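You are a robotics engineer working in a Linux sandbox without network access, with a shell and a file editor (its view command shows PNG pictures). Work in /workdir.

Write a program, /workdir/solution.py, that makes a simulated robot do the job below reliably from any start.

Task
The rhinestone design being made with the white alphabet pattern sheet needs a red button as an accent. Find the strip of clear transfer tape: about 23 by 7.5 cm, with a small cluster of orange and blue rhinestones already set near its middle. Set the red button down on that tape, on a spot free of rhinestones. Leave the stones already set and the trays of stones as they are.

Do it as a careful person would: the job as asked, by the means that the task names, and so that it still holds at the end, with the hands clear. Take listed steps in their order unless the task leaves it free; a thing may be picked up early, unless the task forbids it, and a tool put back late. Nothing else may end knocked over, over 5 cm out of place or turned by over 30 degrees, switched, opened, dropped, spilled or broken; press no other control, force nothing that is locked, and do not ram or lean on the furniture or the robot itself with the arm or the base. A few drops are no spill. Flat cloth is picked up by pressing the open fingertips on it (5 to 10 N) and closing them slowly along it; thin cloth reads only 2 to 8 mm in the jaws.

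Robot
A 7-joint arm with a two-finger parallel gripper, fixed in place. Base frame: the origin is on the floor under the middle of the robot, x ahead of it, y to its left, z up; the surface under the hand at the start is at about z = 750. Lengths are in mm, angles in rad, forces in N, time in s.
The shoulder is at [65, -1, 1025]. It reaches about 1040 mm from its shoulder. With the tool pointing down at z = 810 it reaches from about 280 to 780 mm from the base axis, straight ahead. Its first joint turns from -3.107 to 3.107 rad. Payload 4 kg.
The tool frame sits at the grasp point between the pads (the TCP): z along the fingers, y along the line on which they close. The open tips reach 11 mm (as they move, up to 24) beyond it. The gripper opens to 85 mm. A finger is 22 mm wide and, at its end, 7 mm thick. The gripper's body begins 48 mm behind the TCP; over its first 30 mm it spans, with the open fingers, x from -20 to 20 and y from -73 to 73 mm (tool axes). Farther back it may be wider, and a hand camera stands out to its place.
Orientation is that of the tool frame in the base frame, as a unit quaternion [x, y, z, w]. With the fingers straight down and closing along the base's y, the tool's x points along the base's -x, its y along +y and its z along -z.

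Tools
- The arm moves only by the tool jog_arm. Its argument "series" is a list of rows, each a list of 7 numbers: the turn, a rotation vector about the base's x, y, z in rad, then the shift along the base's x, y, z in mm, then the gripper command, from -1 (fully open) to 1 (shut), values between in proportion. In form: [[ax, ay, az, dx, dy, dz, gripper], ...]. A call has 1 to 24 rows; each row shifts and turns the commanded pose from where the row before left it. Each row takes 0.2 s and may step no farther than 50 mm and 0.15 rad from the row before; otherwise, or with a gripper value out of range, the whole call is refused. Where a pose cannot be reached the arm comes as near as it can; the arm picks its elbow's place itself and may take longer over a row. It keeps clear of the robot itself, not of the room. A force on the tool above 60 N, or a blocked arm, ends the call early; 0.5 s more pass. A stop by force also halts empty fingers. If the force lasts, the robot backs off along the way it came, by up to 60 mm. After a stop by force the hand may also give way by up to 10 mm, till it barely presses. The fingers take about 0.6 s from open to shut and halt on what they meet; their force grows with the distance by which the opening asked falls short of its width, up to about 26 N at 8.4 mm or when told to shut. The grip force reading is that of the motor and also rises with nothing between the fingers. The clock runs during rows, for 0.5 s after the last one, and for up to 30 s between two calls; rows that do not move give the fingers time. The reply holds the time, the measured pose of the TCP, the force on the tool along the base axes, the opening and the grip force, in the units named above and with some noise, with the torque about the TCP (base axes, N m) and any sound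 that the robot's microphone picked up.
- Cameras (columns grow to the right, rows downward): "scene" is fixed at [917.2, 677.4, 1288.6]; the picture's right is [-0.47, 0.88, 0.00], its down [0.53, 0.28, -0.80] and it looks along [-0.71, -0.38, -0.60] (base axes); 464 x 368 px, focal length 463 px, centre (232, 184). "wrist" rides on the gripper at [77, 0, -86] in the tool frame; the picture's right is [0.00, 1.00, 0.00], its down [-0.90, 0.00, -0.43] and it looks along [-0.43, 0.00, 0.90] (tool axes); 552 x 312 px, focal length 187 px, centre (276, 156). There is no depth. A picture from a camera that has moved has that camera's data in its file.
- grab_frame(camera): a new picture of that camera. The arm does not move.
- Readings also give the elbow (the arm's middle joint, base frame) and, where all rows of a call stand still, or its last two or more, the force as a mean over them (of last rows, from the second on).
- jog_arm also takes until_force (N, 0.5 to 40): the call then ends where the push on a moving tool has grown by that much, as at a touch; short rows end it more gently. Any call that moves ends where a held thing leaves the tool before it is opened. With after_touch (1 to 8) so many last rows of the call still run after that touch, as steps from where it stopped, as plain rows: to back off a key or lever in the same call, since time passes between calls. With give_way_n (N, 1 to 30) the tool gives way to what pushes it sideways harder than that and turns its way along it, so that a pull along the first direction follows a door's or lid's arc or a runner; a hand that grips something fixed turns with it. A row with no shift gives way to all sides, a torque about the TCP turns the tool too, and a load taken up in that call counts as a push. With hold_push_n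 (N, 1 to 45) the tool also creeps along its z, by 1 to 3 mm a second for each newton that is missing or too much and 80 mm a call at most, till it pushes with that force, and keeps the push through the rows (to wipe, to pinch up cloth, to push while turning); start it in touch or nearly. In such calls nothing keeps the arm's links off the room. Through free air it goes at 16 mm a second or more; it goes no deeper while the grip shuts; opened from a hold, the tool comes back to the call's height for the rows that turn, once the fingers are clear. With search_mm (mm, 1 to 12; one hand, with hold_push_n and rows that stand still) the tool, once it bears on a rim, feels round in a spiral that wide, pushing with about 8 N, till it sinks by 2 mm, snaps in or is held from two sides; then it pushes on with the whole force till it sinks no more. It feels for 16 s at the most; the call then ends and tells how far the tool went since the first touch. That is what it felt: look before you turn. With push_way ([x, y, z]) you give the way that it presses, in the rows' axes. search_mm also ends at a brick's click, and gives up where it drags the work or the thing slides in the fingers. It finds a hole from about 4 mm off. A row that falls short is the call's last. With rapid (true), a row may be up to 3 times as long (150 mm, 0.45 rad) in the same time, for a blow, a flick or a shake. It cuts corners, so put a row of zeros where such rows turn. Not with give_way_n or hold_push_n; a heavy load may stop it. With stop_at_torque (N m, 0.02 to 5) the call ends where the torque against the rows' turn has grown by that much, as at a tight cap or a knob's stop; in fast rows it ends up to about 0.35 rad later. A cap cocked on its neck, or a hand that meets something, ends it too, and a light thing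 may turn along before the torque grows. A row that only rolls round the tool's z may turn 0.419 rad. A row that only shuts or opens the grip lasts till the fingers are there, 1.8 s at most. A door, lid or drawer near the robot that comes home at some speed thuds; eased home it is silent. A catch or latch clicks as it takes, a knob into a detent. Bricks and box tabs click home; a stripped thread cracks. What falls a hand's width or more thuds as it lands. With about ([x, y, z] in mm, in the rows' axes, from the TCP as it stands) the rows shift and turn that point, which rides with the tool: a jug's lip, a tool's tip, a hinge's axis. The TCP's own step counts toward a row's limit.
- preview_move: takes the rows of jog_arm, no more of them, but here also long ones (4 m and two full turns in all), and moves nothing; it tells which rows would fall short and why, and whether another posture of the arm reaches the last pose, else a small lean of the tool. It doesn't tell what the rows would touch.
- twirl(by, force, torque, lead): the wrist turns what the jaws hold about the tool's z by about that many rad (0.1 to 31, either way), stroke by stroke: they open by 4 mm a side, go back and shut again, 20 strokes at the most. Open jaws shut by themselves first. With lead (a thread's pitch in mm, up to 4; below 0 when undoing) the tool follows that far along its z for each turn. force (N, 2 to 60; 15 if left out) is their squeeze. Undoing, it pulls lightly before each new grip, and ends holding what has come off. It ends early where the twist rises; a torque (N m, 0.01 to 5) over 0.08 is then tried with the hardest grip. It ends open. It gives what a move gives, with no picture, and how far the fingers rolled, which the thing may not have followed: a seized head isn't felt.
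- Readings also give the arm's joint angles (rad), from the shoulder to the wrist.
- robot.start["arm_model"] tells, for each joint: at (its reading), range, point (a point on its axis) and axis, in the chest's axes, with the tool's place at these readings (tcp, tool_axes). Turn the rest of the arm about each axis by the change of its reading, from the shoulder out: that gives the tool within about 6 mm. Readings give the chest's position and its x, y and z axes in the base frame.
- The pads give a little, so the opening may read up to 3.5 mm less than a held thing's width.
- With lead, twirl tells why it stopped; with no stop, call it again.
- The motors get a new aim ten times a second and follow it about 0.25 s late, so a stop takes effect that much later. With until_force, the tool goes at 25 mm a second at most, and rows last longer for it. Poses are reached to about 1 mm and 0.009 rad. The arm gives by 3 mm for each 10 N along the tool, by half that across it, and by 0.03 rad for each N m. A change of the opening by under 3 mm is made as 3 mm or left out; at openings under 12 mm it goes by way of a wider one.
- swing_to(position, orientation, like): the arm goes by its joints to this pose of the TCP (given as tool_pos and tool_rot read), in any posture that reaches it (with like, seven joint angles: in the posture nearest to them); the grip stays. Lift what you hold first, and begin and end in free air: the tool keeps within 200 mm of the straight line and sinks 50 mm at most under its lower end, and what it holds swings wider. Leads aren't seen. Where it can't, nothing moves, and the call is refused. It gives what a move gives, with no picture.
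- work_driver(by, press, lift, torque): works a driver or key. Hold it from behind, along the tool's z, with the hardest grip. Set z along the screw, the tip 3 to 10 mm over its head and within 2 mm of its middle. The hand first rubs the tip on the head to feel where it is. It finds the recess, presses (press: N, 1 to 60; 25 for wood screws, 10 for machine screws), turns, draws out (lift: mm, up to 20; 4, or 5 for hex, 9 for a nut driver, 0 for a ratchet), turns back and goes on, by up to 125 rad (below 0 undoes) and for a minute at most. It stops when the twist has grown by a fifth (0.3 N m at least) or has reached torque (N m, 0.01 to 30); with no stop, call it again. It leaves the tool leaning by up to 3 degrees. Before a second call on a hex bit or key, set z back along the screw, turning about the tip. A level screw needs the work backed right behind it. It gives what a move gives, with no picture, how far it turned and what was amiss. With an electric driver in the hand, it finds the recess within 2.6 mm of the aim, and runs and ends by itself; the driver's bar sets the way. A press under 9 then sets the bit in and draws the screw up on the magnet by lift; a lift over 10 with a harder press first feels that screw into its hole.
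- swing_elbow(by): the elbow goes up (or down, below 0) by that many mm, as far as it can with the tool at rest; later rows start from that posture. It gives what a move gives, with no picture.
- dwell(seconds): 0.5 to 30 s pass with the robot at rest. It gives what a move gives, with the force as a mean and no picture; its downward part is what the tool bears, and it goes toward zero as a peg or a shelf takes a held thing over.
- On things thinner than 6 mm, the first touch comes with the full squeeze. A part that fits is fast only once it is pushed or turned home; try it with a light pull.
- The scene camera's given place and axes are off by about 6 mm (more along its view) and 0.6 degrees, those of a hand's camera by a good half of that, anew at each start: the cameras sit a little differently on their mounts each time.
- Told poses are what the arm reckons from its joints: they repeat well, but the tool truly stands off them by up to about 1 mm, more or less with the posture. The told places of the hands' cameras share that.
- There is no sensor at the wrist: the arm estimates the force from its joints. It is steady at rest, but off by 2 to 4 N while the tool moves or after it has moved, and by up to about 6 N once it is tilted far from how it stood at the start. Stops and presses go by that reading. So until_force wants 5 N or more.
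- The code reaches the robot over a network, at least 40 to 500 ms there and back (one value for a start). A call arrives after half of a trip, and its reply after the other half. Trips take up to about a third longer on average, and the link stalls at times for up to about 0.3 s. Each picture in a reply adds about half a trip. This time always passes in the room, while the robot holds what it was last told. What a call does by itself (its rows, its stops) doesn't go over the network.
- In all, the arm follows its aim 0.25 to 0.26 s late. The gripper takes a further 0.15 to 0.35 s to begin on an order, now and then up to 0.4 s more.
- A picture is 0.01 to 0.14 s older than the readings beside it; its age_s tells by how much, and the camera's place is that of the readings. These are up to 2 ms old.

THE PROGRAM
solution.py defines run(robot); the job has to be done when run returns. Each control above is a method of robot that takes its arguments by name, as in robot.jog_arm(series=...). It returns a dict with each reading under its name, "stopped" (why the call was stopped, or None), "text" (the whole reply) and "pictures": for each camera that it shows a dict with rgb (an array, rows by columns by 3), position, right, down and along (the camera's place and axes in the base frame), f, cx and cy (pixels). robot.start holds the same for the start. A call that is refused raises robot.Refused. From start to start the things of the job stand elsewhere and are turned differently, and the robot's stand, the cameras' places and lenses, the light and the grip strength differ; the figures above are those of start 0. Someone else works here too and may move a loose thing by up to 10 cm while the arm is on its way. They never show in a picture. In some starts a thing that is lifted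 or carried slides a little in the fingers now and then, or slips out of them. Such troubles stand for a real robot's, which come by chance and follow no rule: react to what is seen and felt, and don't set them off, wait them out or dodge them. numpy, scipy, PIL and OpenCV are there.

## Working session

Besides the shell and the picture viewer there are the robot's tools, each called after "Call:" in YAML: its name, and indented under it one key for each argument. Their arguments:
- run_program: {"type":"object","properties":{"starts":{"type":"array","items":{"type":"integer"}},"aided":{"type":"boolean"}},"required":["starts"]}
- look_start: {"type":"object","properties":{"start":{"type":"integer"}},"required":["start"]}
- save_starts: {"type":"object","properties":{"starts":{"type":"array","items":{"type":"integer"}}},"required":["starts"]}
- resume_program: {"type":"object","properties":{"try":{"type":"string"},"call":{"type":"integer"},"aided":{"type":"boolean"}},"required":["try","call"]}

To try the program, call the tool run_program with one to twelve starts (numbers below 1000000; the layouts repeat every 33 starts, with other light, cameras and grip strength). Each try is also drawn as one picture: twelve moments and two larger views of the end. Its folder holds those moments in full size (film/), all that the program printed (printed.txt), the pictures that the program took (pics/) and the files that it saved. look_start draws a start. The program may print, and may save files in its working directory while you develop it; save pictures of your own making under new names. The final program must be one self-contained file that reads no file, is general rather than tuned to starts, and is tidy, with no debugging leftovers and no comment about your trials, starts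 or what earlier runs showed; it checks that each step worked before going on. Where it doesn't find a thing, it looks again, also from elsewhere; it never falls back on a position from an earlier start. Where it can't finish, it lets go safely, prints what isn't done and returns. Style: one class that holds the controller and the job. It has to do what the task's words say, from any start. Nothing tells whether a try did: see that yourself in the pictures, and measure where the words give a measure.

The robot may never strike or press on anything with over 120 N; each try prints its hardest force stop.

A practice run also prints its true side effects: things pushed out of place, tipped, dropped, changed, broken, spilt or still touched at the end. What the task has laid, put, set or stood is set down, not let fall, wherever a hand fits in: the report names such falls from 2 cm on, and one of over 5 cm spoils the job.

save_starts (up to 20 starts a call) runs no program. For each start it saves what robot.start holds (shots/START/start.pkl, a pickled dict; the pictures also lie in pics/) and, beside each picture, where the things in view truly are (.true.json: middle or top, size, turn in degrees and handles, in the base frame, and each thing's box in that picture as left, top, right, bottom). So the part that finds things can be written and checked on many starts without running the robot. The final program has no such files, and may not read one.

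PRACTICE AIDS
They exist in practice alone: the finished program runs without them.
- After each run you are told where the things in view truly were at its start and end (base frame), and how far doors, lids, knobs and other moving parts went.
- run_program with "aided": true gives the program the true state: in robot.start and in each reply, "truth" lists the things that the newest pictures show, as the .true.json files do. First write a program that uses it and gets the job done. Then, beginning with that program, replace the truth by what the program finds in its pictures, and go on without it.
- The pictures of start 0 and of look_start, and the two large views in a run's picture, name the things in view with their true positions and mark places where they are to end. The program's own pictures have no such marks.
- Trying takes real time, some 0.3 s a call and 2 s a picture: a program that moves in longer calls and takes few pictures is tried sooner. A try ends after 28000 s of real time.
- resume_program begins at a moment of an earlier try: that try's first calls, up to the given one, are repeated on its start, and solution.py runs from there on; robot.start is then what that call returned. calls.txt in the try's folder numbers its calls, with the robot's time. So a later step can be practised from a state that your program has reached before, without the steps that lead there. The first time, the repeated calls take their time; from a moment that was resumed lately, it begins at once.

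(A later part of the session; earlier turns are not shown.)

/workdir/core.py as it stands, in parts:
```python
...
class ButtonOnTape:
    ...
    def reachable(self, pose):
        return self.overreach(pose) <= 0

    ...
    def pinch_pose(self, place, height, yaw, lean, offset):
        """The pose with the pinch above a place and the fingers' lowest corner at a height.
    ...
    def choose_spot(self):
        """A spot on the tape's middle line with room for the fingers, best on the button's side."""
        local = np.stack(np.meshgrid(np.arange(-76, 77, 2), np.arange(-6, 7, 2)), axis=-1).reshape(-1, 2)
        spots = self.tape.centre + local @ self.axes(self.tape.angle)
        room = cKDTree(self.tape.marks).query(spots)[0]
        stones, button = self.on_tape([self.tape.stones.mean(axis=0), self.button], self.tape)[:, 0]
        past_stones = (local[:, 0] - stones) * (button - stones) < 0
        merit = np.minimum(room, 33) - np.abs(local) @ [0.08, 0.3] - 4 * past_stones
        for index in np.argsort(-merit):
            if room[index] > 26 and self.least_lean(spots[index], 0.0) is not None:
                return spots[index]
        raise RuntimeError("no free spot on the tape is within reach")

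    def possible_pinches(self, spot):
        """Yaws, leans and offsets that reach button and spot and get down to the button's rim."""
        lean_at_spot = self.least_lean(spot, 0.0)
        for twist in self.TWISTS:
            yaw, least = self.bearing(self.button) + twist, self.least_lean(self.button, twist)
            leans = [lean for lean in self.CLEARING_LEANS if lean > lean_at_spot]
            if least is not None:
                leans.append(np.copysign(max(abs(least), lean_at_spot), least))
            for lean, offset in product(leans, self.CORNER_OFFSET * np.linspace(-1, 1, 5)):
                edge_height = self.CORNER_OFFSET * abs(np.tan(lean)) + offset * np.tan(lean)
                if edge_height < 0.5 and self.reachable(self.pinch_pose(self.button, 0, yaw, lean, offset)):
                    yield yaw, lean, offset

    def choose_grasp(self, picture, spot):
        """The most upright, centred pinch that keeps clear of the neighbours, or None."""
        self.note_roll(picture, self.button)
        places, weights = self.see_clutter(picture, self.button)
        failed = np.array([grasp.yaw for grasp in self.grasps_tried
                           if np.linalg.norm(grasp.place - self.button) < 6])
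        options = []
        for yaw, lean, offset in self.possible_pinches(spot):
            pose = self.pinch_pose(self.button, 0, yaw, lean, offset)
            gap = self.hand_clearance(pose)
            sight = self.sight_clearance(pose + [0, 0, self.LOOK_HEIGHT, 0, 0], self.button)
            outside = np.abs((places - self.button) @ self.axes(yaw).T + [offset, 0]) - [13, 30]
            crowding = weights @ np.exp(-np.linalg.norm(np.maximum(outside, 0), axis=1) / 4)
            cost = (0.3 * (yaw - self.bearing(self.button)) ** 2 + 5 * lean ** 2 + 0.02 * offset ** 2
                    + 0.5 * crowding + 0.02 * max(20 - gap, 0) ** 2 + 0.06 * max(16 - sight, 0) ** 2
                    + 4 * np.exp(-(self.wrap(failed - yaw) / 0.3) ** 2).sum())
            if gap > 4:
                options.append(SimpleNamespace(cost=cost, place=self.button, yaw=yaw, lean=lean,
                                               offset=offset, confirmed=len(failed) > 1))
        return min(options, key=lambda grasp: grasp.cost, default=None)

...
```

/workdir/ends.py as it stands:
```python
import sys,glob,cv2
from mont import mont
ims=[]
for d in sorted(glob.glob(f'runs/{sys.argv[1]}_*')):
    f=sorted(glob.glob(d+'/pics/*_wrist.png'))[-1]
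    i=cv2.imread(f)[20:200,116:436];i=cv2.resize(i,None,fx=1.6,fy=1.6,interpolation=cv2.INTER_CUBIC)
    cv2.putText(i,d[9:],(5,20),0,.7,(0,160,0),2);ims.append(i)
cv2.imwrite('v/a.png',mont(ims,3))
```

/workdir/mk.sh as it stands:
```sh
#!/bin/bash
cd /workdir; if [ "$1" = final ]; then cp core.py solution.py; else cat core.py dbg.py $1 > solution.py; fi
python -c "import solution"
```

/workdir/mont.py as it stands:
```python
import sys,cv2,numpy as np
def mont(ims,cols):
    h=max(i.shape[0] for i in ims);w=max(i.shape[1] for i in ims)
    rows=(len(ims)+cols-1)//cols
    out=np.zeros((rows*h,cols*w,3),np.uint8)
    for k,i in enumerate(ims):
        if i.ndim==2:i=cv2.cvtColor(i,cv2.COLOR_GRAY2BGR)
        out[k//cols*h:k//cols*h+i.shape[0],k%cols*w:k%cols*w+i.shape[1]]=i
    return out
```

View /workdir/runs/023_start1005/film.png

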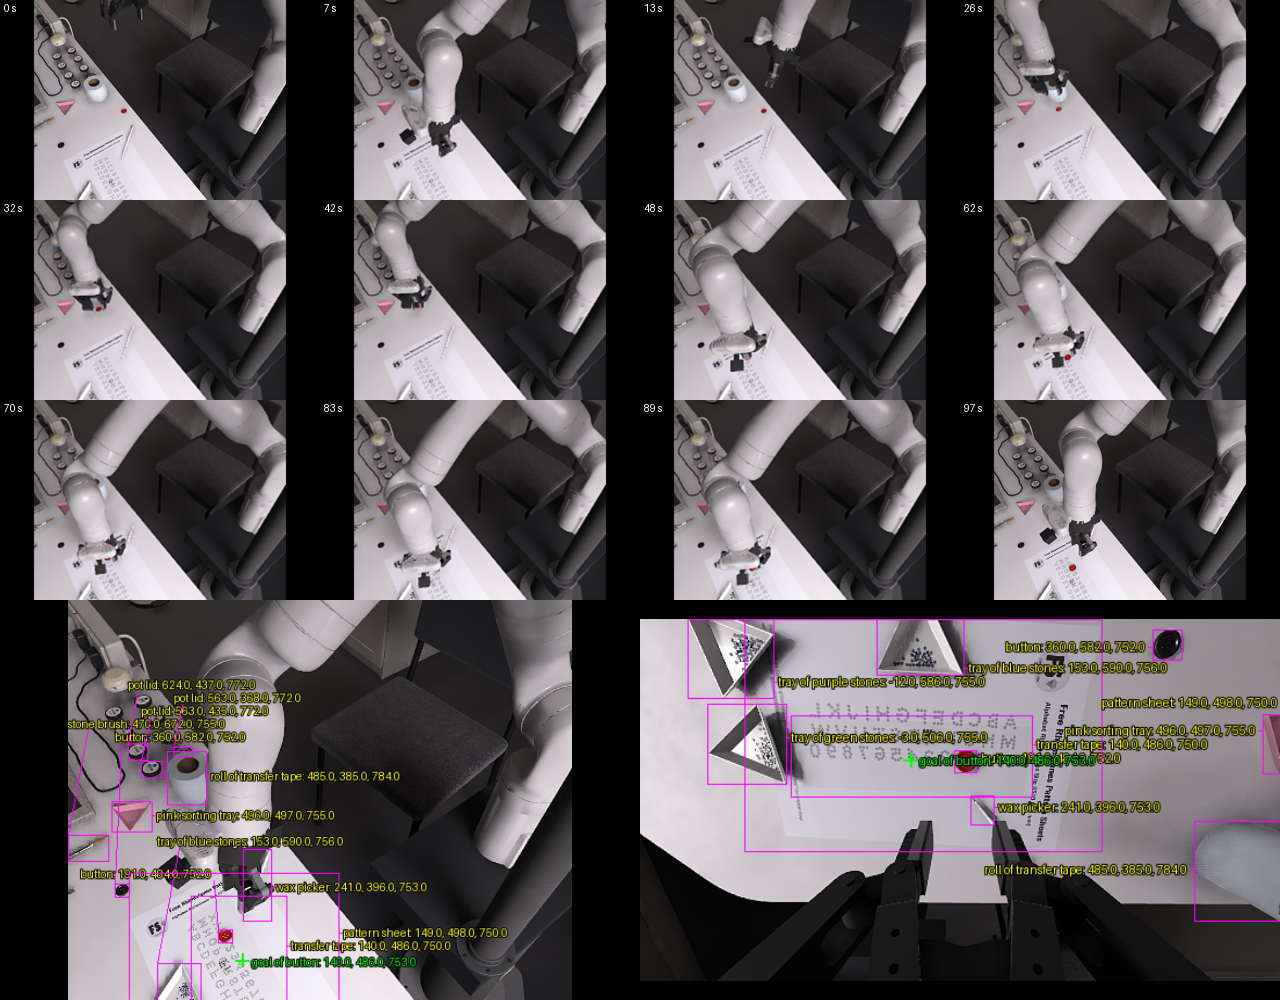

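```bash
cd /workdir && python - <<'E'
s=open('core.py').read()
s=s.replace("""        local = np.stack(np.meshgrid(np.arange(-76, 77, 2), np.arange(-6, 7, 2)), axis=-1).reshape(-1, 2)
""","""        local = np.array(list(product(range(-76, 77, 2), range(-6, 7, 2))))
""")
s=s.replace("""                if edge_height < 0.5 and self.reachable(self.pinch_pose(self.button, 0, yaw, lean, offset)):
""","""                pose = self.pinch_pose(self.button, 0, yaw, lean, offset)
                if edge_height < 0.5 and self.reachable(pose):
""")
open('core.py','w').write(s)
E
./mk.sh final; awk '{ if (length($0) > 102) print FILENAME": "FNR": "length($0) }' solution.py
python - <<'E'
import re
s=open('/workdir/solution.py').read()
for n in re.findall(r'def (\w+)',s)+re.findall(r'^    ([A-Z_]+) =',s,re.M):
    if len(re.findall(r'\b'+n+r'\b',s))<2: print('unused',n)
E
```

```text
solution.py: 293: 104
solution.py: 392: 103
solution.py: 784: 104
unused __init__
```

Call:
run_program:
  starts: [1980,1988,1990,1993,1994,2005,2007,2010,2011,2012,1982,1995]

```text
start 1980: the program ran to its end; ended at 58 s after 36 calls; force stops 0; side effects: none; picture: runs/024_start1980/film.png
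truly, at the start (base frame, mm): button middle [604.0, 414.0, 752.0], turned -63.0 degrees; transfer tape middle [341.0, 488.0, 750.0], its own corners [[455.0, 518.0, 750.0], [229.0, 525.0, 750.0], [227.0, 457.0, 750.0], [453.0, 450.0, 750.0]], 100% lying open; tray of green stones middle [198.0, 505.0, 755.0], turned 67.0 degrees; tray of purple stones middle [188.0, 586.0, 755.0], turned 131.0 degrees; pattern sheet middle [350.0, 500.0, 750.0], its own corners [[503.0, 598.0, 750.0], [207.0, 612.0, 750.0], [197.0, 402.0, 750.0], [494.0, 388.0, 750.0]], 100% lying open; tray of blue stones middle [353.0, 591.0, 756.0], turned 89.0 degrees; tray of orange stones middle [276.0, 642.0, 755.0], turned -46.0 degrees; wax picker middle [443.0, 399.0, 753.0], turned 131.0 degrees; yellow sorting tray middle [105.0, 731.0, 755.0], turned -160.0 degrees; squeegee middle [-25.0, 715.0, 756.0], turned -102.0 degrees
truly, at the end (base frame, mm): button middle [389.0, 486.0, 752.0], turned -59.0 degrees; transfer tape middle [341.0, 488.0, 750.0], its own corners [[455.0, 518.0, 750.0], [229.0, 525.0, 750.0], [227.0, 457.0, 750.0], [453.0, 450.0, 750.0]], 100% lying open; pattern sheet middle [350.0, 500.0, 750.0], its own corners [[503.0, 598.0, 750.0], [207.0, 612.0, 750.0], [197.0, 402.0, 750.0], [494.0, 388.0, 750.0]], 100% lying open; wax picker middle [443.0, 399.0, 753.0], turned 131.0 degrees; tray of blue stones middle [353.0, 591.0, 756.0], turned 89.0 degrees; tray of green stones middle [198.0, 505.0, 755.0], turned 67.0 degrees; tray of purple stones middle [188.0, 586.0, 755.0], turned 131.0 degrees; tray of orange stones middle [276.0, 642.0, 755.0], turned -46.0 degrees; button middle [560.0, 652.0, 752.0], turned 180.0 degrees; roll of transfer tape middle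 [685.0, 385.0, 784.0], turned 180.0 degrees; yellow sorting tray middle [105.0, 731.0, 755.0], turned -160.0 degrees
truly, parts that move: tweezer leg turns from 0 (shut) to 4 (open) degrees: -0 at the start, -0 to -0 on the way, -0 at the end
Done: the red button lies on the tape, clear of the rhinestones.

start 1988: the program ran to its end; ended at 53 s after 36 calls; force stops 0; side effects: none; picture: runs/024_start1988/film.png
truly, at the start (base frame, mm): button middle [505.0, 607.0, 752.0], turned 0.0 degrees; transfer tape middle [241.0, 588.0, 750.0], its own corners [[355.0, 618.0, 750.0], [129.0, 625.0, 750.0], [127.0, 557.0, 750.0], [353.0, 550.0, 750.0]], 100% lying open; tray of green stones middle [98.0, 605.0, 755.0], turned 67.0 degrees; tray of purple stones middle [88.0, 686.0, 755.0], turned 131.0 degrees; pattern sheet middle [250.0, 600.0, 750.0], its own corners [[403.0, 698.0, 750.0], [107.0, 712.0, 750.0], [97.0, 502.0, 750.0], [394.0, 488.0, 750.0]], 100% lying open; tray of orange stones middle [176.0, 742.0, 755.0], turned -46.0 degrees; tray of blue stones middle [253.0, 691.0, 756.0], turned 89.0 degrees; wax picker middle [343.0, 499.0, 753.0], turned 131.0 degrees; squeegee middle [-125.0, 815.0, 756.0], turned -102.0 degrees; yellow sorting tray middle [5.0, 831.0, 755.0], turned -160.0 degrees
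truly, at the end (base frame, mm): button middle [290.0, 583.0, 752.0], turned -2.0 degrees; transfer tape middle [241.0, 588.0, 750.0], its own corners [[355.0, 618.0, 750.0], [129.0, 625.0, 750.0], [127.0, 557.0, 750.0], [353.0, 550.0, 750.0]], 100% lying open; pattern sheet middle [250.0, 600.0, 750.0], its own corners [[403.0, 698.0, 750.0], [107.0, 712.0, 750.0], [97.0, 502.0, 750.0], [394.0, 488.0, 750.0]], 100% lying open; wax picker middle [343.0, 499.0, 753.0], turned 131.0 degrees; tray of blue stones middle [253.0, 691.0, 756.0], turned 89.0 degrees; tray of green stones middle [98.0, 605.0, 755.0], turned 67.0 degrees; tray of purple stones middle [88.0, 686.0, 755.0], turned 131.0 degrees; button middle [460.0, 702.0, 752.0], turned 180.0 degrees; roll of transfer tape middle [585.0, 485.0, 784.0], turned 180.0 degrees; pink sorting tray middle [596.0, 597.0, 755.0], turned -85.0 degrees; tweezer leg middle [503.0, 797.0, 754.0], turned to -0.0 degrees (shut 0.0, open 4.0); stone brush middle [570.0, 772.0, 755.0], turned -88.0 degrees; pot lid middle [663.0, 535.0, 772.0], turned 180.0 degrees
truly, parts that move: tweezer leg turns from 0 (shut) to 4 (open) degrees: -0 at the start, -0 to -0 on the way, -0 at the end
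Done: the red button lies on the tape, clear of the rhinestones.

start 1990: the program ran to its end; ended at 58 s after 36 calls; force stops 0; side effects: none; picture: runs/024_start1990/film.png
truly, at the start (base frame, mm): button middle [606.0, 506.0, 752.0], turned -146.0 degrees; transfer tape middle [341.0, 588.0, 750.0], its own corners [[455.0, 618.0, 750.0], [229.0, 625.0, 750.0], [227.0, 557.0, 750.0], [453.0, 550.0, 750.0]], 100% lying open; wax picker middle [443.0, 499.0, 753.0], turned 131.0 degrees
truly, at the end (base frame, mm): button middle [389.0, 584.0, 752.0], turned -141.0 degrees; transfer tape middle [341.0, 588.0, 750.0], its own corners [[455.0, 618.0, 750.0], [229.0, 625.0, 750.0], [227.0, 557.0, 750.0], [453.0, 550.0, 750.0]], 100% lying open; pattern sheet middle [350.0, 600.0, 750.0], its own corners [[503.0, 698.0, 750.0], [206.0, 712.0, 750.0], [197.0, 502.0, 750.0], [494.0, 488.0, 750.0]], 100% lying open; wax picker middle [443.0, 499.0, 753.0], turned 131.0 degrees; tray of blue stones middle [353.0, 692.0, 756.0], turned 89.0 degrees; tray of green stones middle [198.0, 606.0, 755.0], turned 67.0 degrees; tray of purple stones middle [188.0, 686.0, 755.0], turned 131.0 degrees; button middle [560.0, 743.0, 752.0], turned 180.0 degrees; roll of transfer tape middle [685.0, 485.0, 784.0], turned -180.0 degrees; pink sorting tray middle [696.0, 597.0, 755.0], turned -85.0 degrees; stone brush middle [670.0, 772.0, 755.0], turned -88.0 degrees; pot lid middle [763.0, 535.0, 772.0], turned -180.0 degrees; pot lid middle [763.0, 468.0, 772.0], turned -180.0 degrees
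Done: the red button lies on the tape, clear of the rhinestones.

start 1993: the program ran to its end; ended at 60 s after 39 calls; force stops 0; side effects: none; picture: runs/024_start1993/film.png
truly, at the start (base frame, mm): button middle [558.0, 425.0, 752.0], turned -22.0 degrees; transfer tape middle [341.0, 588.0, 750.0], its own corners [[455.0, 618.0, 750.0], [229.0, 625.0, 750.0], [227.0, 557.0, 750.0], [453.0, 550.0, 750.0]], 100% lying open; roll of transfer tape middle [685.0, 485.0, 784.0], turned 180.0 degrees; wax picker middle [443.0, 499.0, 753.0], turned 131.0 degrees; pot lid middle [763.0, 468.0, 772.0], turned 180.0 degrees; pot lid middle [763.0, 535.0, 772.0], turned 180.0 degrees
truly, at the end (base frame, mm): button middle [390.0, 587.0, 752.0], turned -25.0 degrees; transfer tape middle [341.0, 588.0, 750.0], its own corners [[455.0, 618.0, 750.0], [229.0, 625.0, 750.0], [227.0, 557.0, 750.0], [453.0, 550.0, 750.0]], 100% lying open; pattern sheet middle [350.0, 600.0, 750.0], its own corners [[503.0, 698.0, 750.0], [207.0, 712.0, 750.0], [197.0, 502.0, 750.0], [494.0, 488.0, 750.0]], 100% lying open; tray of blue stones middle [353.0, 691.0, 756.0], turned 89.0 degrees; tray of green stones middle [198.0, 605.0, 755.0], turned 67.0 degrees; wax picker middle [443.0, 499.0, 753.0], turned 131.0 degrees; tray of purple stones middle [188.0, 686.0, 755.0], turned 131.0 degrees; tray of orange stones middle [276.0, 742.0, 755.0], turned -46.0 degrees; button middle [595.0, 650.0, 752.0], turned 180.0 degrees; yellow sorting tray middle [105.0, 831.0, 755.0], turned -160.0 degrees; roll of transfer tape middle [685.0, 485.0, 784.0], turned 180.0 degrees; tweezer leg middle [603.0, 797.0, 754.0], turned to -0.0 degrees (shut 0.0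, open 4.0); pink sorting tray middle [696.0, 597.0, 755.0], turned -85.0 degrees; tweezers middle [608.0, 805.0, 754.0], turned 180.0 degrees; squeegee middle [-25.0, 815.0, 756.0], turned -102.0 degrees
truly, parts that move: tweezer leg turns from 0 (shut) to 4 (open) degrees: -0 at the start, -0 to -0 on the way, -0 at the end
Done: the red button lies on the tape, clear of the rhinestones.

start 1994: the program ran to its end; ended at 64 s after 45 calls; force stops 0; side effects: none; picture: runs/024_start1994/film.png
truly, at the start (base frame, mm): button middle [417.0, 637.0, 752.0], turned 160.0 degrees; transfer tape middle [291.0, 438.0, 750.0], its own corners [[405.0, 468.0, 750.0], [179.0, 475.0, 750.0], [177.0, 407.0, 750.0], [403.0, 400.0, 750.0]], 100% lying open; roll of transfer tape middle [635.0, 335.0, 784.0], turned 180.0 degrees; wax picker middle [393.0, 349.0, 753.0], turned 131.0 degrees; pot lid middle [713.0, 318.0, 772.0], turned 180.0 degrees; pot lid middle [713.0, 385.0, 772.0], turned 180.0 degrees; pink sorting tray middle [646.0, 447.0, 755.0], turned -85.0 degrees; pot lid middle [777.0, 320.0, 772.0], turned 180.0 degrees; pot lid middle [774.0, 387.0, 772.0], turned 180.0 degrees; button middle [510.0, 552.0, 752.0], turned 180.0 degrees; pattern sheet middle [300.0, 450.0, 750.0], its own corners [[453.0, 548.0, 750.0], [157.0, 562.0, 750.0], [147.0, 352.0, 750.0], [444.0, 338.0, 750.0]], 100% lying open; tray of blue stones middle [303.0, 541.0, 756.0], turned 89.0 degrees; pot lid middle [844.0, 316.0, 772.0], turned 180.0 degrees; pot lid middle [843.0, 388.0, 772.0], turned 180.0 degrees; stone brush middle [620.0, 622.0, 755.0], turned -88.0 degrees; tweezer leg middle [553.0, 647.0, 754.0], turned to -0.0 degrees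 (shut 0.0, open 4.0)
truly, at the end (base frame, mm): button middle [339.0, 437.0, 752.0], turned 156.0 degrees; transfer tape middle [291.0, 438.0, 750.0], its own corners [[405.0, 468.0, 750.0], [179.0, 475.0, 750.0], [177.0, 407.0, 750.0], [403.0, 400.0, 750.0]], 100% lying open; pattern sheet middle [300.0, 450.0, 750.0], its own corners [[453.0, 548.0, 750.0], [157.0, 562.0, 750.0], [147.0, 352.0, 750.0], [444.0, 338.0, 750.0]], 100% lying open; wax picker middle [393.0, 349.0, 753.0], turned 131.0 degrees; tray of blue stones middle [303.0, 541.0, 756.0], turned 89.0 degrees; tray of green stones middle [148.0, 455.0, 755.0], turned 67.0 degrees; tray of purple stones middle [138.0, 536.0, 755.0], turned 131.0 degrees; tray of orange stones middle [226.0, 592.0, 755.0], turned -46.0 degrees; button middle [510.0, 552.0, 752.0], turned 180.0 degrees; roll of transfer tape middle [635.0, 335.0, 784.0], turned 180.0 degrees; pink sorting tray middle [646.0, 447.0, 755.0], turned -85.0 degrees; tweezer leg middle [553.0, 647.0, 754.0], turned to -0.0 degrees (shut 0.0, open 4.0); tweezers middle [558.0, 655.0, 754.0], turned 180.0 degrees; stone brush middle [620.0, 622.0, 755.0], turned -88.0 degrees; pot lid middle [713.0, 385.0, 772.0], turned 180.0 degrees; pot lid middle [713.0, 318.0, 772.0], turned 180.0 degrees
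truly, parts that move: tweezer leg turns from 0 (shut) to 4 (open) degrees: -0 at the start, -0 to -0 on the way, -0 at the end
Attempt 1 failed: the button has moved.
Done: the red button lies on the tape, clear of the rhinestones.

start 2005: the program ran to its end; ended at 67 s after 45 calls; force stops 0; side effects: none; picture: runs/024_start2005/film.png
truly, at the start (base frame, mm): button middle [510.0, 212.0, 752.0], turned 49.0 degrees; transfer tape middle [762.0, 41.0, 750.0], its own corners [[732.0, 155.0, 750.0], [725.0, -71.0, 750.0], [793.0, -73.0, 750.0], [800.0, 153.0, 750.0]], 100% lying open; tray of orange stones middle [608.0, -24.0, 755.0], turned 44.0 degrees; tray of blue stones middle [658.0, 53.0, 756.0], turned 179.0 degrees; tray of purple stones middle [664.0, -113.0, 755.0], turned -139.0 degrees; yellow sorting tray middle [519.0, -195.0, 755.0], turned -70.0 degrees; pattern sheet middle [750.0, 50.0, 750.0], its own corners [[652.0, 203.0, 750.0], [638.0, -94.0, 750.0], [848.0, -103.0, 750.0], [862.0, 193.0, 750.0]], 100% lying open; tray of green stones middle [744.0, -103.0, 755.0], turned 157.0 degrees; squeegee middle [535.0, -325.0, 756.0], turned -12.0 degrees; button middle [636.0, 260.0, 752.0], turned -90.0 degrees; tweezer leg middle [552.0, 302.0, 754.0], turned to -0.0 degrees (shut 0.0, open 4.0); tweezers middle [545.0, 307.0, 754.0], turned -90.0 degrees; wax picker middle [851.0, 143.0, 753.0], turned -139.0 degrees
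truly, at the end (base frame, mm): button middle [764.0, 91.0, 752.0], turned 54.0 degrees; transfer tape middle [762.0, 41.0, 750.0], its own corners [[732.0, 155.0, 750.0], [724.0, -71.0, 750.0], [792.0, -73.0, 750.0], [800.0, 152.0, 750.0]], 100% lying open; tray of blue stones middle [658.0, 53.0, 756.0], turned 179.0 degrees; pattern sheet middle [750.0, 50.0, 750.0], its own corners [[652.0, 203.0, 750.0], [638.0, -94.0, 750.0], [848.0, -103.0, 750.0], [862.0, 193.0, 750.0]], 100% lying open; tray of orange stones middle [608.0, -24.0, 755.0], turned 44.0 degrees; tray of purple stones middle [664.0, -113.0, 755.0], turned -139.0 degrees; tray of green stones middle [744.0, -103.0, 755.0], turned 157.0 degrees; button middle [636.0, 260.0, 752.0], turned -90.0 degrees; wax picker middle [851.0, 143.0, 753.0], turned -139.0 degrees; tweezer leg middle [552.0, 302.0, 754.0], turned to -0.0 degrees (shut 0.0, open 4.0); tweezers middle [545.0, 307.0, 754.0], turned -90.0 degrees; yellow sorting tray middle [519.0, -195.0, 755.0], turned -70.0 degrees; stone brush middle [578.0, 370.0, 755.0], turned 2.0 degrees; squeegee middle [535.0, -325.0, 756.0], turned -12.0 degrees
truly, parts that move: tweezer leg turns from 0 (shut) to 4 (open) degrees: -0 at the start, -0 to -0 on the way, -0 at the end
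Attempt 1 failed: the button is not to be seen under the hand.
Done: the red button lies on the tape, clear of the rhinestones.

start 2007: the program ran to its end; ended at 94 s after 55 calls; force stops 0; side effects: none; picture: runs/024_start2007/film.png
truly, at the start (base frame, mm): button middle [509.0, 475.0, 752.0], turned 47.0 degrees; transfer tape middle [241.0, 588.0, 750.0], its own corners [[355.0, 618.0, 750.0], [129.0, 625.0, 750.0], [127.0, 557.0, 750.0], [353.0, 550.0, 750.0]], 100% lying open; wax picker middle [343.0, 499.0, 753.0], turned 131.0 degrees; tray of green stones middle [98.0, 606.0, 755.0], turned 67.0 degrees; pattern sheet middle [250.0, 600.0, 750.0], its own corners [[403.0, 698.0, 750.0], [106.0, 712.0, 750.0], [97.0, 502.0, 750.0], [394.0, 488.0, 750.0]], 100% lying open; tray of purple stones middle [88.0, 686.0, 755.0], turned 131.0 degrees; tray of blue stones middle [253.0, 692.0, 756.0], turned 89.0 degrees; tray of orange stones middle [176.0, 742.0, 755.0], turned -46.0 degrees
truly, at the end (base frame, mm): button middle [289.0, 586.0, 752.0], turned 44.0 degrees; transfer tape middle [241.0, 588.0, 750.0], its own corners [[355.0, 618.0, 750.0], [129.0, 625.0, 750.0], [127.0, 557.0, 750.0], [353.0, 550.0, 750.0]], 100% lying open; pattern sheet middle [250.0, 600.0, 750.0], its own corners [[403.0, 698.0, 750.0], [106.0, 712.0, 750.0], [97.0, 502.0, 750.0], [394.0, 488.0, 750.0]], 100% lying open; wax picker middle [343.0, 499.0, 753.0], turned 131.0 degrees; tray of blue stones middle [253.0, 692.0, 756.0], turned 89.0 degrees; tray of green stones middle [98.0, 606.0, 755.0], turned 67.0 degrees; tray of purple stones middle [88.0, 686.0, 755.0], turned 131.0 degrees; tray of orange stones middle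 [176.0, 742.0, 755.0], turned -46.0 degrees; button middle [508.0, 650.0, 752.0], turned 180.0 degrees; roll of transfer tape middle [585.0, 485.0, 784.0], turned -180.0 degrees
truly, parts that move: tweezer leg turns from 0 (shut) to 4 (open) degrees: -0 at the start, -0 to -0 on the way, -0 at the end
Attempt 1 failed: the button did not get to the tape.
Done: the red button lies on the tape, clear of the rhinestones.

start 2010: the program ran to its end; ended at 56 s after 37 calls; force stops 0; side effects: none; picture: runs/024_start2010/film.png
truly, at the start (base frame, mm): button middle [717.0, -214.0, 752.0], turned -103.0 degrees; transfer tape middle [488.0, -91.0, 750.0], its own corners [[519.0, -205.0, 750.0], [525.0, 21.0, 750.0], [457.0, 23.0, 750.0], [450.0, -203.0, 750.0]], 100% lying open; roll of transfer tape middle [385.0, -435.0, 784.0], turned 90.0 degrees; pot lid middle [368.0, -513.0, 772.0], turned 90.0 degrees; wax picker middle [399.0, -193.0, 753.0], turned 41.0 degrees; pot lid middle [435.0, -513.0, 772.0], turned 90.0 degrees; pink sorting tray middle [498.0, -446.0, 755.0], turned -175.0 degrees; pot lid middle [370.0, -577.0, 772.0], turned 90.0 degrees; pot lid middle [438.0, -573.0, 772.0], turned 90.0 degrees; button middle [595.0, -310.0, 752.0], turned 90.0 degrees; pot lid middle [367.0, -643.0, 772.0], turned 90.0 degrees; pink stone pot middle [367.0, -643.0, 761.0], turned 90.0 degrees; pattern sheet middle [500.0, -100.0, 750.0], its own corners [[598.0, -253.0, 750.0], [612.0, 44.0, 750.0], [402.0, 53.0, 750.0], [388.0, -243.0, 750.0]], 100% lying open; pot lid middle [438.0, -643.0, 772.0], turned 90.0 degrees; stone brush middle [672.0, -420.0, 755.0], turned -178.0 degrees; tray of blue stones middle [592.0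, -103.0, 756.0], turned -1.0 degrees
truly, at the end (base frame, mm): button middle [487.0, -138.0, 752.0], turned -102.0 degrees; transfer tape middle [488.0, -91.0, 750.0], its own corners [[519.0, -205.0, 750.0], [525.0, 21.0, 750.0], [457.0, 23.0, 750.0], [450.0, -203.0, 750.0]], 100% lying open; pattern sheet middle [500.0, -100.0, 750.0], its own corners [[598.0, -253.0, 750.0], [612.0, 44.0, 750.0], [402.0, 53.0, 750.0], [388.0, -243.0, 750.0]], 100% lying open; wax picker middle [399.0, -193.0, 753.0], turned 41.0 degrees; tray of blue stones middle [592.0, -103.0, 756.0], turned -1.0 degrees; tray of green stones middle [505.0, 53.0, 755.0], turned -23.0 degrees; tray of purple stones middle [586.0, 63.0, 755.0], turned 41.0 degrees; tray of orange stones middle [642.0, -25.0, 755.0], turned -136.0 degrees; button middle [595.0, -310.0, 752.0], turned 90.0 degrees; roll of transfer tape middle [385.0, -435.0, 784.0], turned 90.0 degrees; tweezer leg middle [698.0, -352.0, 754.0], turned to -0.0 degrees (shut 0.0, open 4.0); tweezers middle [705.0, -357.0, 754.0], turned 90.0 degrees; yellow sorting tray middle [731.0, 145.0, 755.0], turned 110.0 degrees
truly, parts that move: tweezer leg turns from 0 (shut) to 4 (open) degrees: -0 at the start, -0 to -0 on the way, -0 at the end
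Done: the red button lies on the tape, clear of the rhinestones.

start 2011: the program ran to its end; ended at 62 s after 36 calls; force stops 0; side effects: none; picture: runs/024_start2011/film.png
truly, at the start (base frame, mm): button middle [571.0, 515.0, 752.0], turned 103.0 degrees; transfer tape middle [341.0, 538.0, 750.0], its own corners [[455.0, 568.0, 750.0], [229.0, 575.0, 750.0], [227.0, 507.0, 750.0], [453.0, 500.0, 750.0]], 100% lying open; wax picker middle [443.0, 449.0, 753.0], turned 131.0 degrees; roll of transfer tape middle [685.0, 435.0, 784.0], turned 180.0 degrees; pot lid middle [763.0, 418.0, 772.0], turned 180.0 degrees; pattern sheet middle [350.0, 550.0, 750.0], its own corners [[503.0, 648.0, 750.0], [207.0, 662.0, 750.0], [197.0, 452.0, 750.0], [494.0, 438.0, 750.0]], 100% lying open; pot lid middle [763.0, 485.0, 772.0], turned 180.0 degrees; button middle [585.0, 600.0, 752.0], turned 180.0 degrees; pink sorting tray middle [696.0, 547.0, 755.0], turned -85.0 degrees; pot lid middle [827.0, 420.0, 772.0], turned 180.0 degrees; pot lid middle [824.0, 487.0, 772.0], turned 180.0 degrees; tray of blue stones middle [353.0, 641.0, 756.0], turned 89.0 degrees
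truly, at the end (base frame, mm): button middle [389.0, 536.0, 752.0], turned 100.0 degrees; transfer tape middle [341.0, 538.0, 750.0], its own corners [[455.0, 568.0, 750.0], [229.0, 575.0, 750.0], [227.0, 507.0, 750.0], [453.0, 500.0, 750.0]], 100% lying open; pattern sheet middle [350.0, 550.0, 750.0], its own corners [[503.0, 648.0, 750.0], [207.0, 662.0, 750.0], [197.0, 452.0, 750.0], [494.0, 438.0, 750.0]], 100% lying open; wax picker middle [443.0, 449.0, 753.0], turned 131.0 degrees; tray of blue stones middle [353.0, 641.0, 756.0], turned 89.0 degrees; tray of green stones middle [198.0, 555.0, 755.0], turned 67.0 degrees; tray of purple stones middle [188.0, 636.0, 755.0], turned 131.0 degrees; button middle [585.0, 600.0, 752.0], turned 180.0 degrees; roll of transfer tape middle [685.0, 435.0, 784.0], turned 180.0 degrees; pink sorting tray middle [696.0, 547.0, 755.0], turned -85.0 degrees; pot lid middle [763.0, 485.0, 772.0], turned 180.0 degrees; pot lid middle [763.0, 418.0, 772.0], turned 180.0 degrees
truly, parts that move: tweezer leg turns from 0 (shut) to 4 (open) degrees: -0 at the start, -0 to -0 on the way, -0 at the end
Done: the red button lies on the tape, clear of the rhinestones.

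start 2012: the program ran to its end; ended at 63 s after 36 calls; force stops 0; side effects: none; picture: runs/024_start2012/film.png
truly, at the start (base frame, mm): button middle [627.0, 369.0, 752.0], turned -15.0 degrees; transfer tape middle [409.0, 281.0, 750.0], its own corners [[511.0, 222.0, 750.0], [357.0, 386.0, 750.0], [307.0, 340.0, 750.0], [462.0, 175.0, 750.0]], 100% lying open; tray of green stones middle [320.0, 394.0, 755.0], turned 22.0 degrees; tray of purple stones middle [370.0, 458.0, 755.0], turned 86.0 degrees; pattern sheet middle [424.0, 283.0, 750.0], its own corners [[602.0, 244.0, 750.0], [402.0, 463.0, 750.0], [247.0, 322.0, 750.0], [447.0, 102.0, 750.0]], 100% lying open; tray of orange stones middle [472.0, 436.0, 755.0], turned -91.0 degrees; tray of blue stones middle [491.0, 345.0, 756.0], turned 44.0 degrees; yellow sorting tray middle [415.0, 620.0, 755.0], turned 155.0 degrees; squeegee middle [311.0, 700.0, 756.0], turned -147.0 degrees; wax picker middle [418.0, 146.0, 753.0], turned 86.0 degrees
truly, at the end (base frame, mm): button middle [444.0, 244.0, 752.0], turned -14.0 degrees; transfer tape middle [409.0, 281.0, 750.0], its own corners [[511.0, 222.0, 750.0], [357.0, 386.0, 750.0], [307.0, 340.0, 750.0], [462.0, 175.0, 750.0]], 100% lying open; pattern sheet middle [424.0, 283.0, 750.0], its own corners [[602.0, 244.0, 750.0], [402.0, 463.0, 750.0], [247.0, 322.0, 750.0], [447.0, 102.0, 750.0]], 100% lying open; wax picker middle [418.0, 146.0, 753.0], turned 86.0 degrees; tray of blue stones middle [491.0, 345.0, 756.0], turned 44.0 degrees; tray of green stones middle [320.0, 394.0, 755.0], turned 22.0 degrees; tray of purple stones middle [370.0, 458.0, 755.0], turned 86.0 degrees; tray of orange stones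 middle [472.0, 436.0, 755.0], turned -91.0 degrees; roll of transfer tape middle [580.0, -35.0, 784.0], turned 135.0 degrees; yellow sorting tray middle [415.0, 620.0, 755.0], turned 155.0 degrees
truly, parts that move: tweezer leg turns from 0 (shut) to 4 (open) degrees: -0 at the start, -0 to -0 on the way, -0 at the end
Done: the red button lies on the tape, clear of the rhinestones.

start 1982: the program ran to its end; ended at 59 s after 39 calls; force stops 0; side effects: none; picture: runs/024_start1982/film.png
truly, at the start (base frame, mm): button middle [435.0, 307.0, 752.0], turned 36.0 degrees; transfer tape middle [241.0, 438.0, 750.0], its own corners [[355.0, 468.0, 750.0], [129.0, 475.0, 750.0], [127.0, 407.0, 750.0], [353.0, 400.0, 750.0]], 100% lying open; roll of transfer tape middle [585.0, 335.0, 784.0], turned 180.0 degrees; wax picker middle [343.0, 349.0, 753.0], turned 131.0 degrees; pot lid middle [663.0, 318.0, 772.0], turned 180.0 degrees; pot lid middle [663.0, 385.0, 772.0], turned 180.0 degrees; pink sorting tray middle [596.0, 447.0, 755.0], turned -85.0 degrees; pattern sheet middle [250.0, 450.0, 750.0], its own corners [[403.0, 548.0, 750.0], [107.0, 562.0, 750.0], [97.0, 352.0, 750.0], [394.0, 338.0, 750.0]], 100% lying open; pot lid middle [727.0, 320.0, 772.0], turned 180.0 degrees; button middle [460.0, 565.0, 752.0], turned 180.0 degrees; pot lid middle [724.0, 387.0, 772.0], turned 180.0 degrees; tray of blue stones middle [253.0, 541.0, 756.0], turned 89.0 degrees; pot lid middle [794.0, 316.0, 772.0], turned 180.0 degrees; stone brush middle [570.0, 622.0, 755.0], turned -88.0 degrees; pot lid middle [793.0, 388.0, 772.0], turned 180.0 degrees; tweezer leg middle [503.0, 647.0, 754.0], turned to -0.0 degrees (shut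 0.0, open 4.0)
truly, at the end (base frame, mm): button middle [289.0, 437.0, 752.0], turned 27.0 degrees; transfer tape middle [241.0, 438.0, 750.0], its own corners [[355.0, 468.0, 750.0], [129.0, 475.0, 750.0], [127.0, 407.0, 750.0], [353.0, 400.0, 750.0]], 100% lying open; pattern sheet middle [250.0, 450.0, 750.0], its own corners [[403.0, 548.0, 750.0], [107.0, 562.0, 750.0], [97.0, 352.0, 750.0], [394.0, 338.0, 750.0]], 100% lying open; wax picker middle [343.0, 349.0, 753.0], turned 131.0 degrees; tray of blue stones middle [253.0, 541.0, 756.0], turned 89.0 degrees; tray of green stones middle [98.0, 455.0, 755.0], turned 67.0 degrees; tray of purple stones middle [88.0, 536.0, 755.0], turned 131.0 degrees; button middle [460.0, 565.0, 752.0], turned 180.0 degrees; roll of transfer tape middle [585.0, 335.0, 784.0], turned 180.0 degrees; pink sorting tray middle [596.0, 447.0, 755.0], turned -85.0 degrees; stone brush middle [570.0, 622.0, 755.0], turned -88.0 degrees; pot lid middle [663.0, 385.0, 772.0], turned 180.0 degrees; pot lid middle [663.0, 318.0, 772.0], turned 180.0 degrees
truly, parts that move: tweezer leg turns from 0 (shut) to 4 (open) degrees: -0 at the start, -0 to -0 on the way, -0 at the end
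Done: the red button lies on the tape, clear of the rhinestones.

start 1995: the program ran to its end; ended at 89 s after 49 calls; force stops 0; side effects: none; picture: runs/024_start1995/film.png
truly, at the start (base frame, mm): button middle [358.0, 344.0, 752.0], turned 16.0 degrees; transfer tape middle [141.0, 488.0, 750.0], its own corners [[255.0, 518.0, 750.0], [29.0, 525.0, 750.0], [27.0, 457.0, 750.0], [253.0, 450.0, 750.0]], 100% lying open; tray of green stones middle [-2.0, 506.0, 755.0], turned 67.0 degrees; tray of purple stones middle [-12.0, 586.0, 755.0], turned 131.0 degrees; pattern sheet middle [150.0, 500.0, 750.0], its own corners [[303.0, 598.0, 750.0], [7.0, 612.0, 750.0], [-3.0, 402.0, 750.0], [294.0, 388.0, 750.0]], 100% lying open; tray of orange stones middle [76.0, 642.0, 755.0], turned -46.0 degrees; tray of blue stones middle [153.0, 592.0, 756.0], turned 89.0 degrees; yellow sorting tray middle [-95.0, 731.0, 755.0], turned -160.0 degrees; squeegee middle [-225.0, 715.0, 756.0], turned -102.0 degrees; wax picker middle [243.0, 399.0, 753.0], turned 131.0 degrees
truly, at the end (base frame, mm): button middle [189.0, 486.0, 752.0], turned 12.0 degrees; transfer tape middle [141.0, 488.0, 750.0], its own corners [[255.0, 518.0, 750.0], [29.0, 525.0, 750.0], [27.0, 457.0, 750.0], [253.0, 450.0, 750.0]], 100% lying open; pattern sheet middle [150.0, 500.0, 750.0], its own corners [[303.0, 598.0, 750.0], [7.0, 612.0, 750.0], [-3.0, 402.0, 750.0], [294.0, 388.0, 750.0]], 100% lying open; wax picker middle [243.0, 399.0, 753.0], turned 131.0 degrees; tray of blue stones middle [153.0, 592.0, 756.0], turned 89.0 degrees; tray of green stones middle [-2.0, 506.0, 755.0], turned 67.0 degrees; tray of purple stones middle [-12.0,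 586.0, 755.0], turned 131.0 degrees; tray of orange stones middle [76.0, 642.0, 755.0], turned -46.0 degrees; button middle [360.0, 582.0, 752.0], turned 180.0 degrees; roll of transfer tape middle [485.0, 385.0, 784.0], turned 180.0 degrees; yellow sorting tray middle [-95.0, 731.0, 755.0], turned -160.0 degrees
Attempt 1 failed: the button is not to be seen under the hand.
Done: the red button lies on the tape, clear of the rhinestones.
```

```bash
cd /workdir && python ends.py 024
```

```text
(no output)
```

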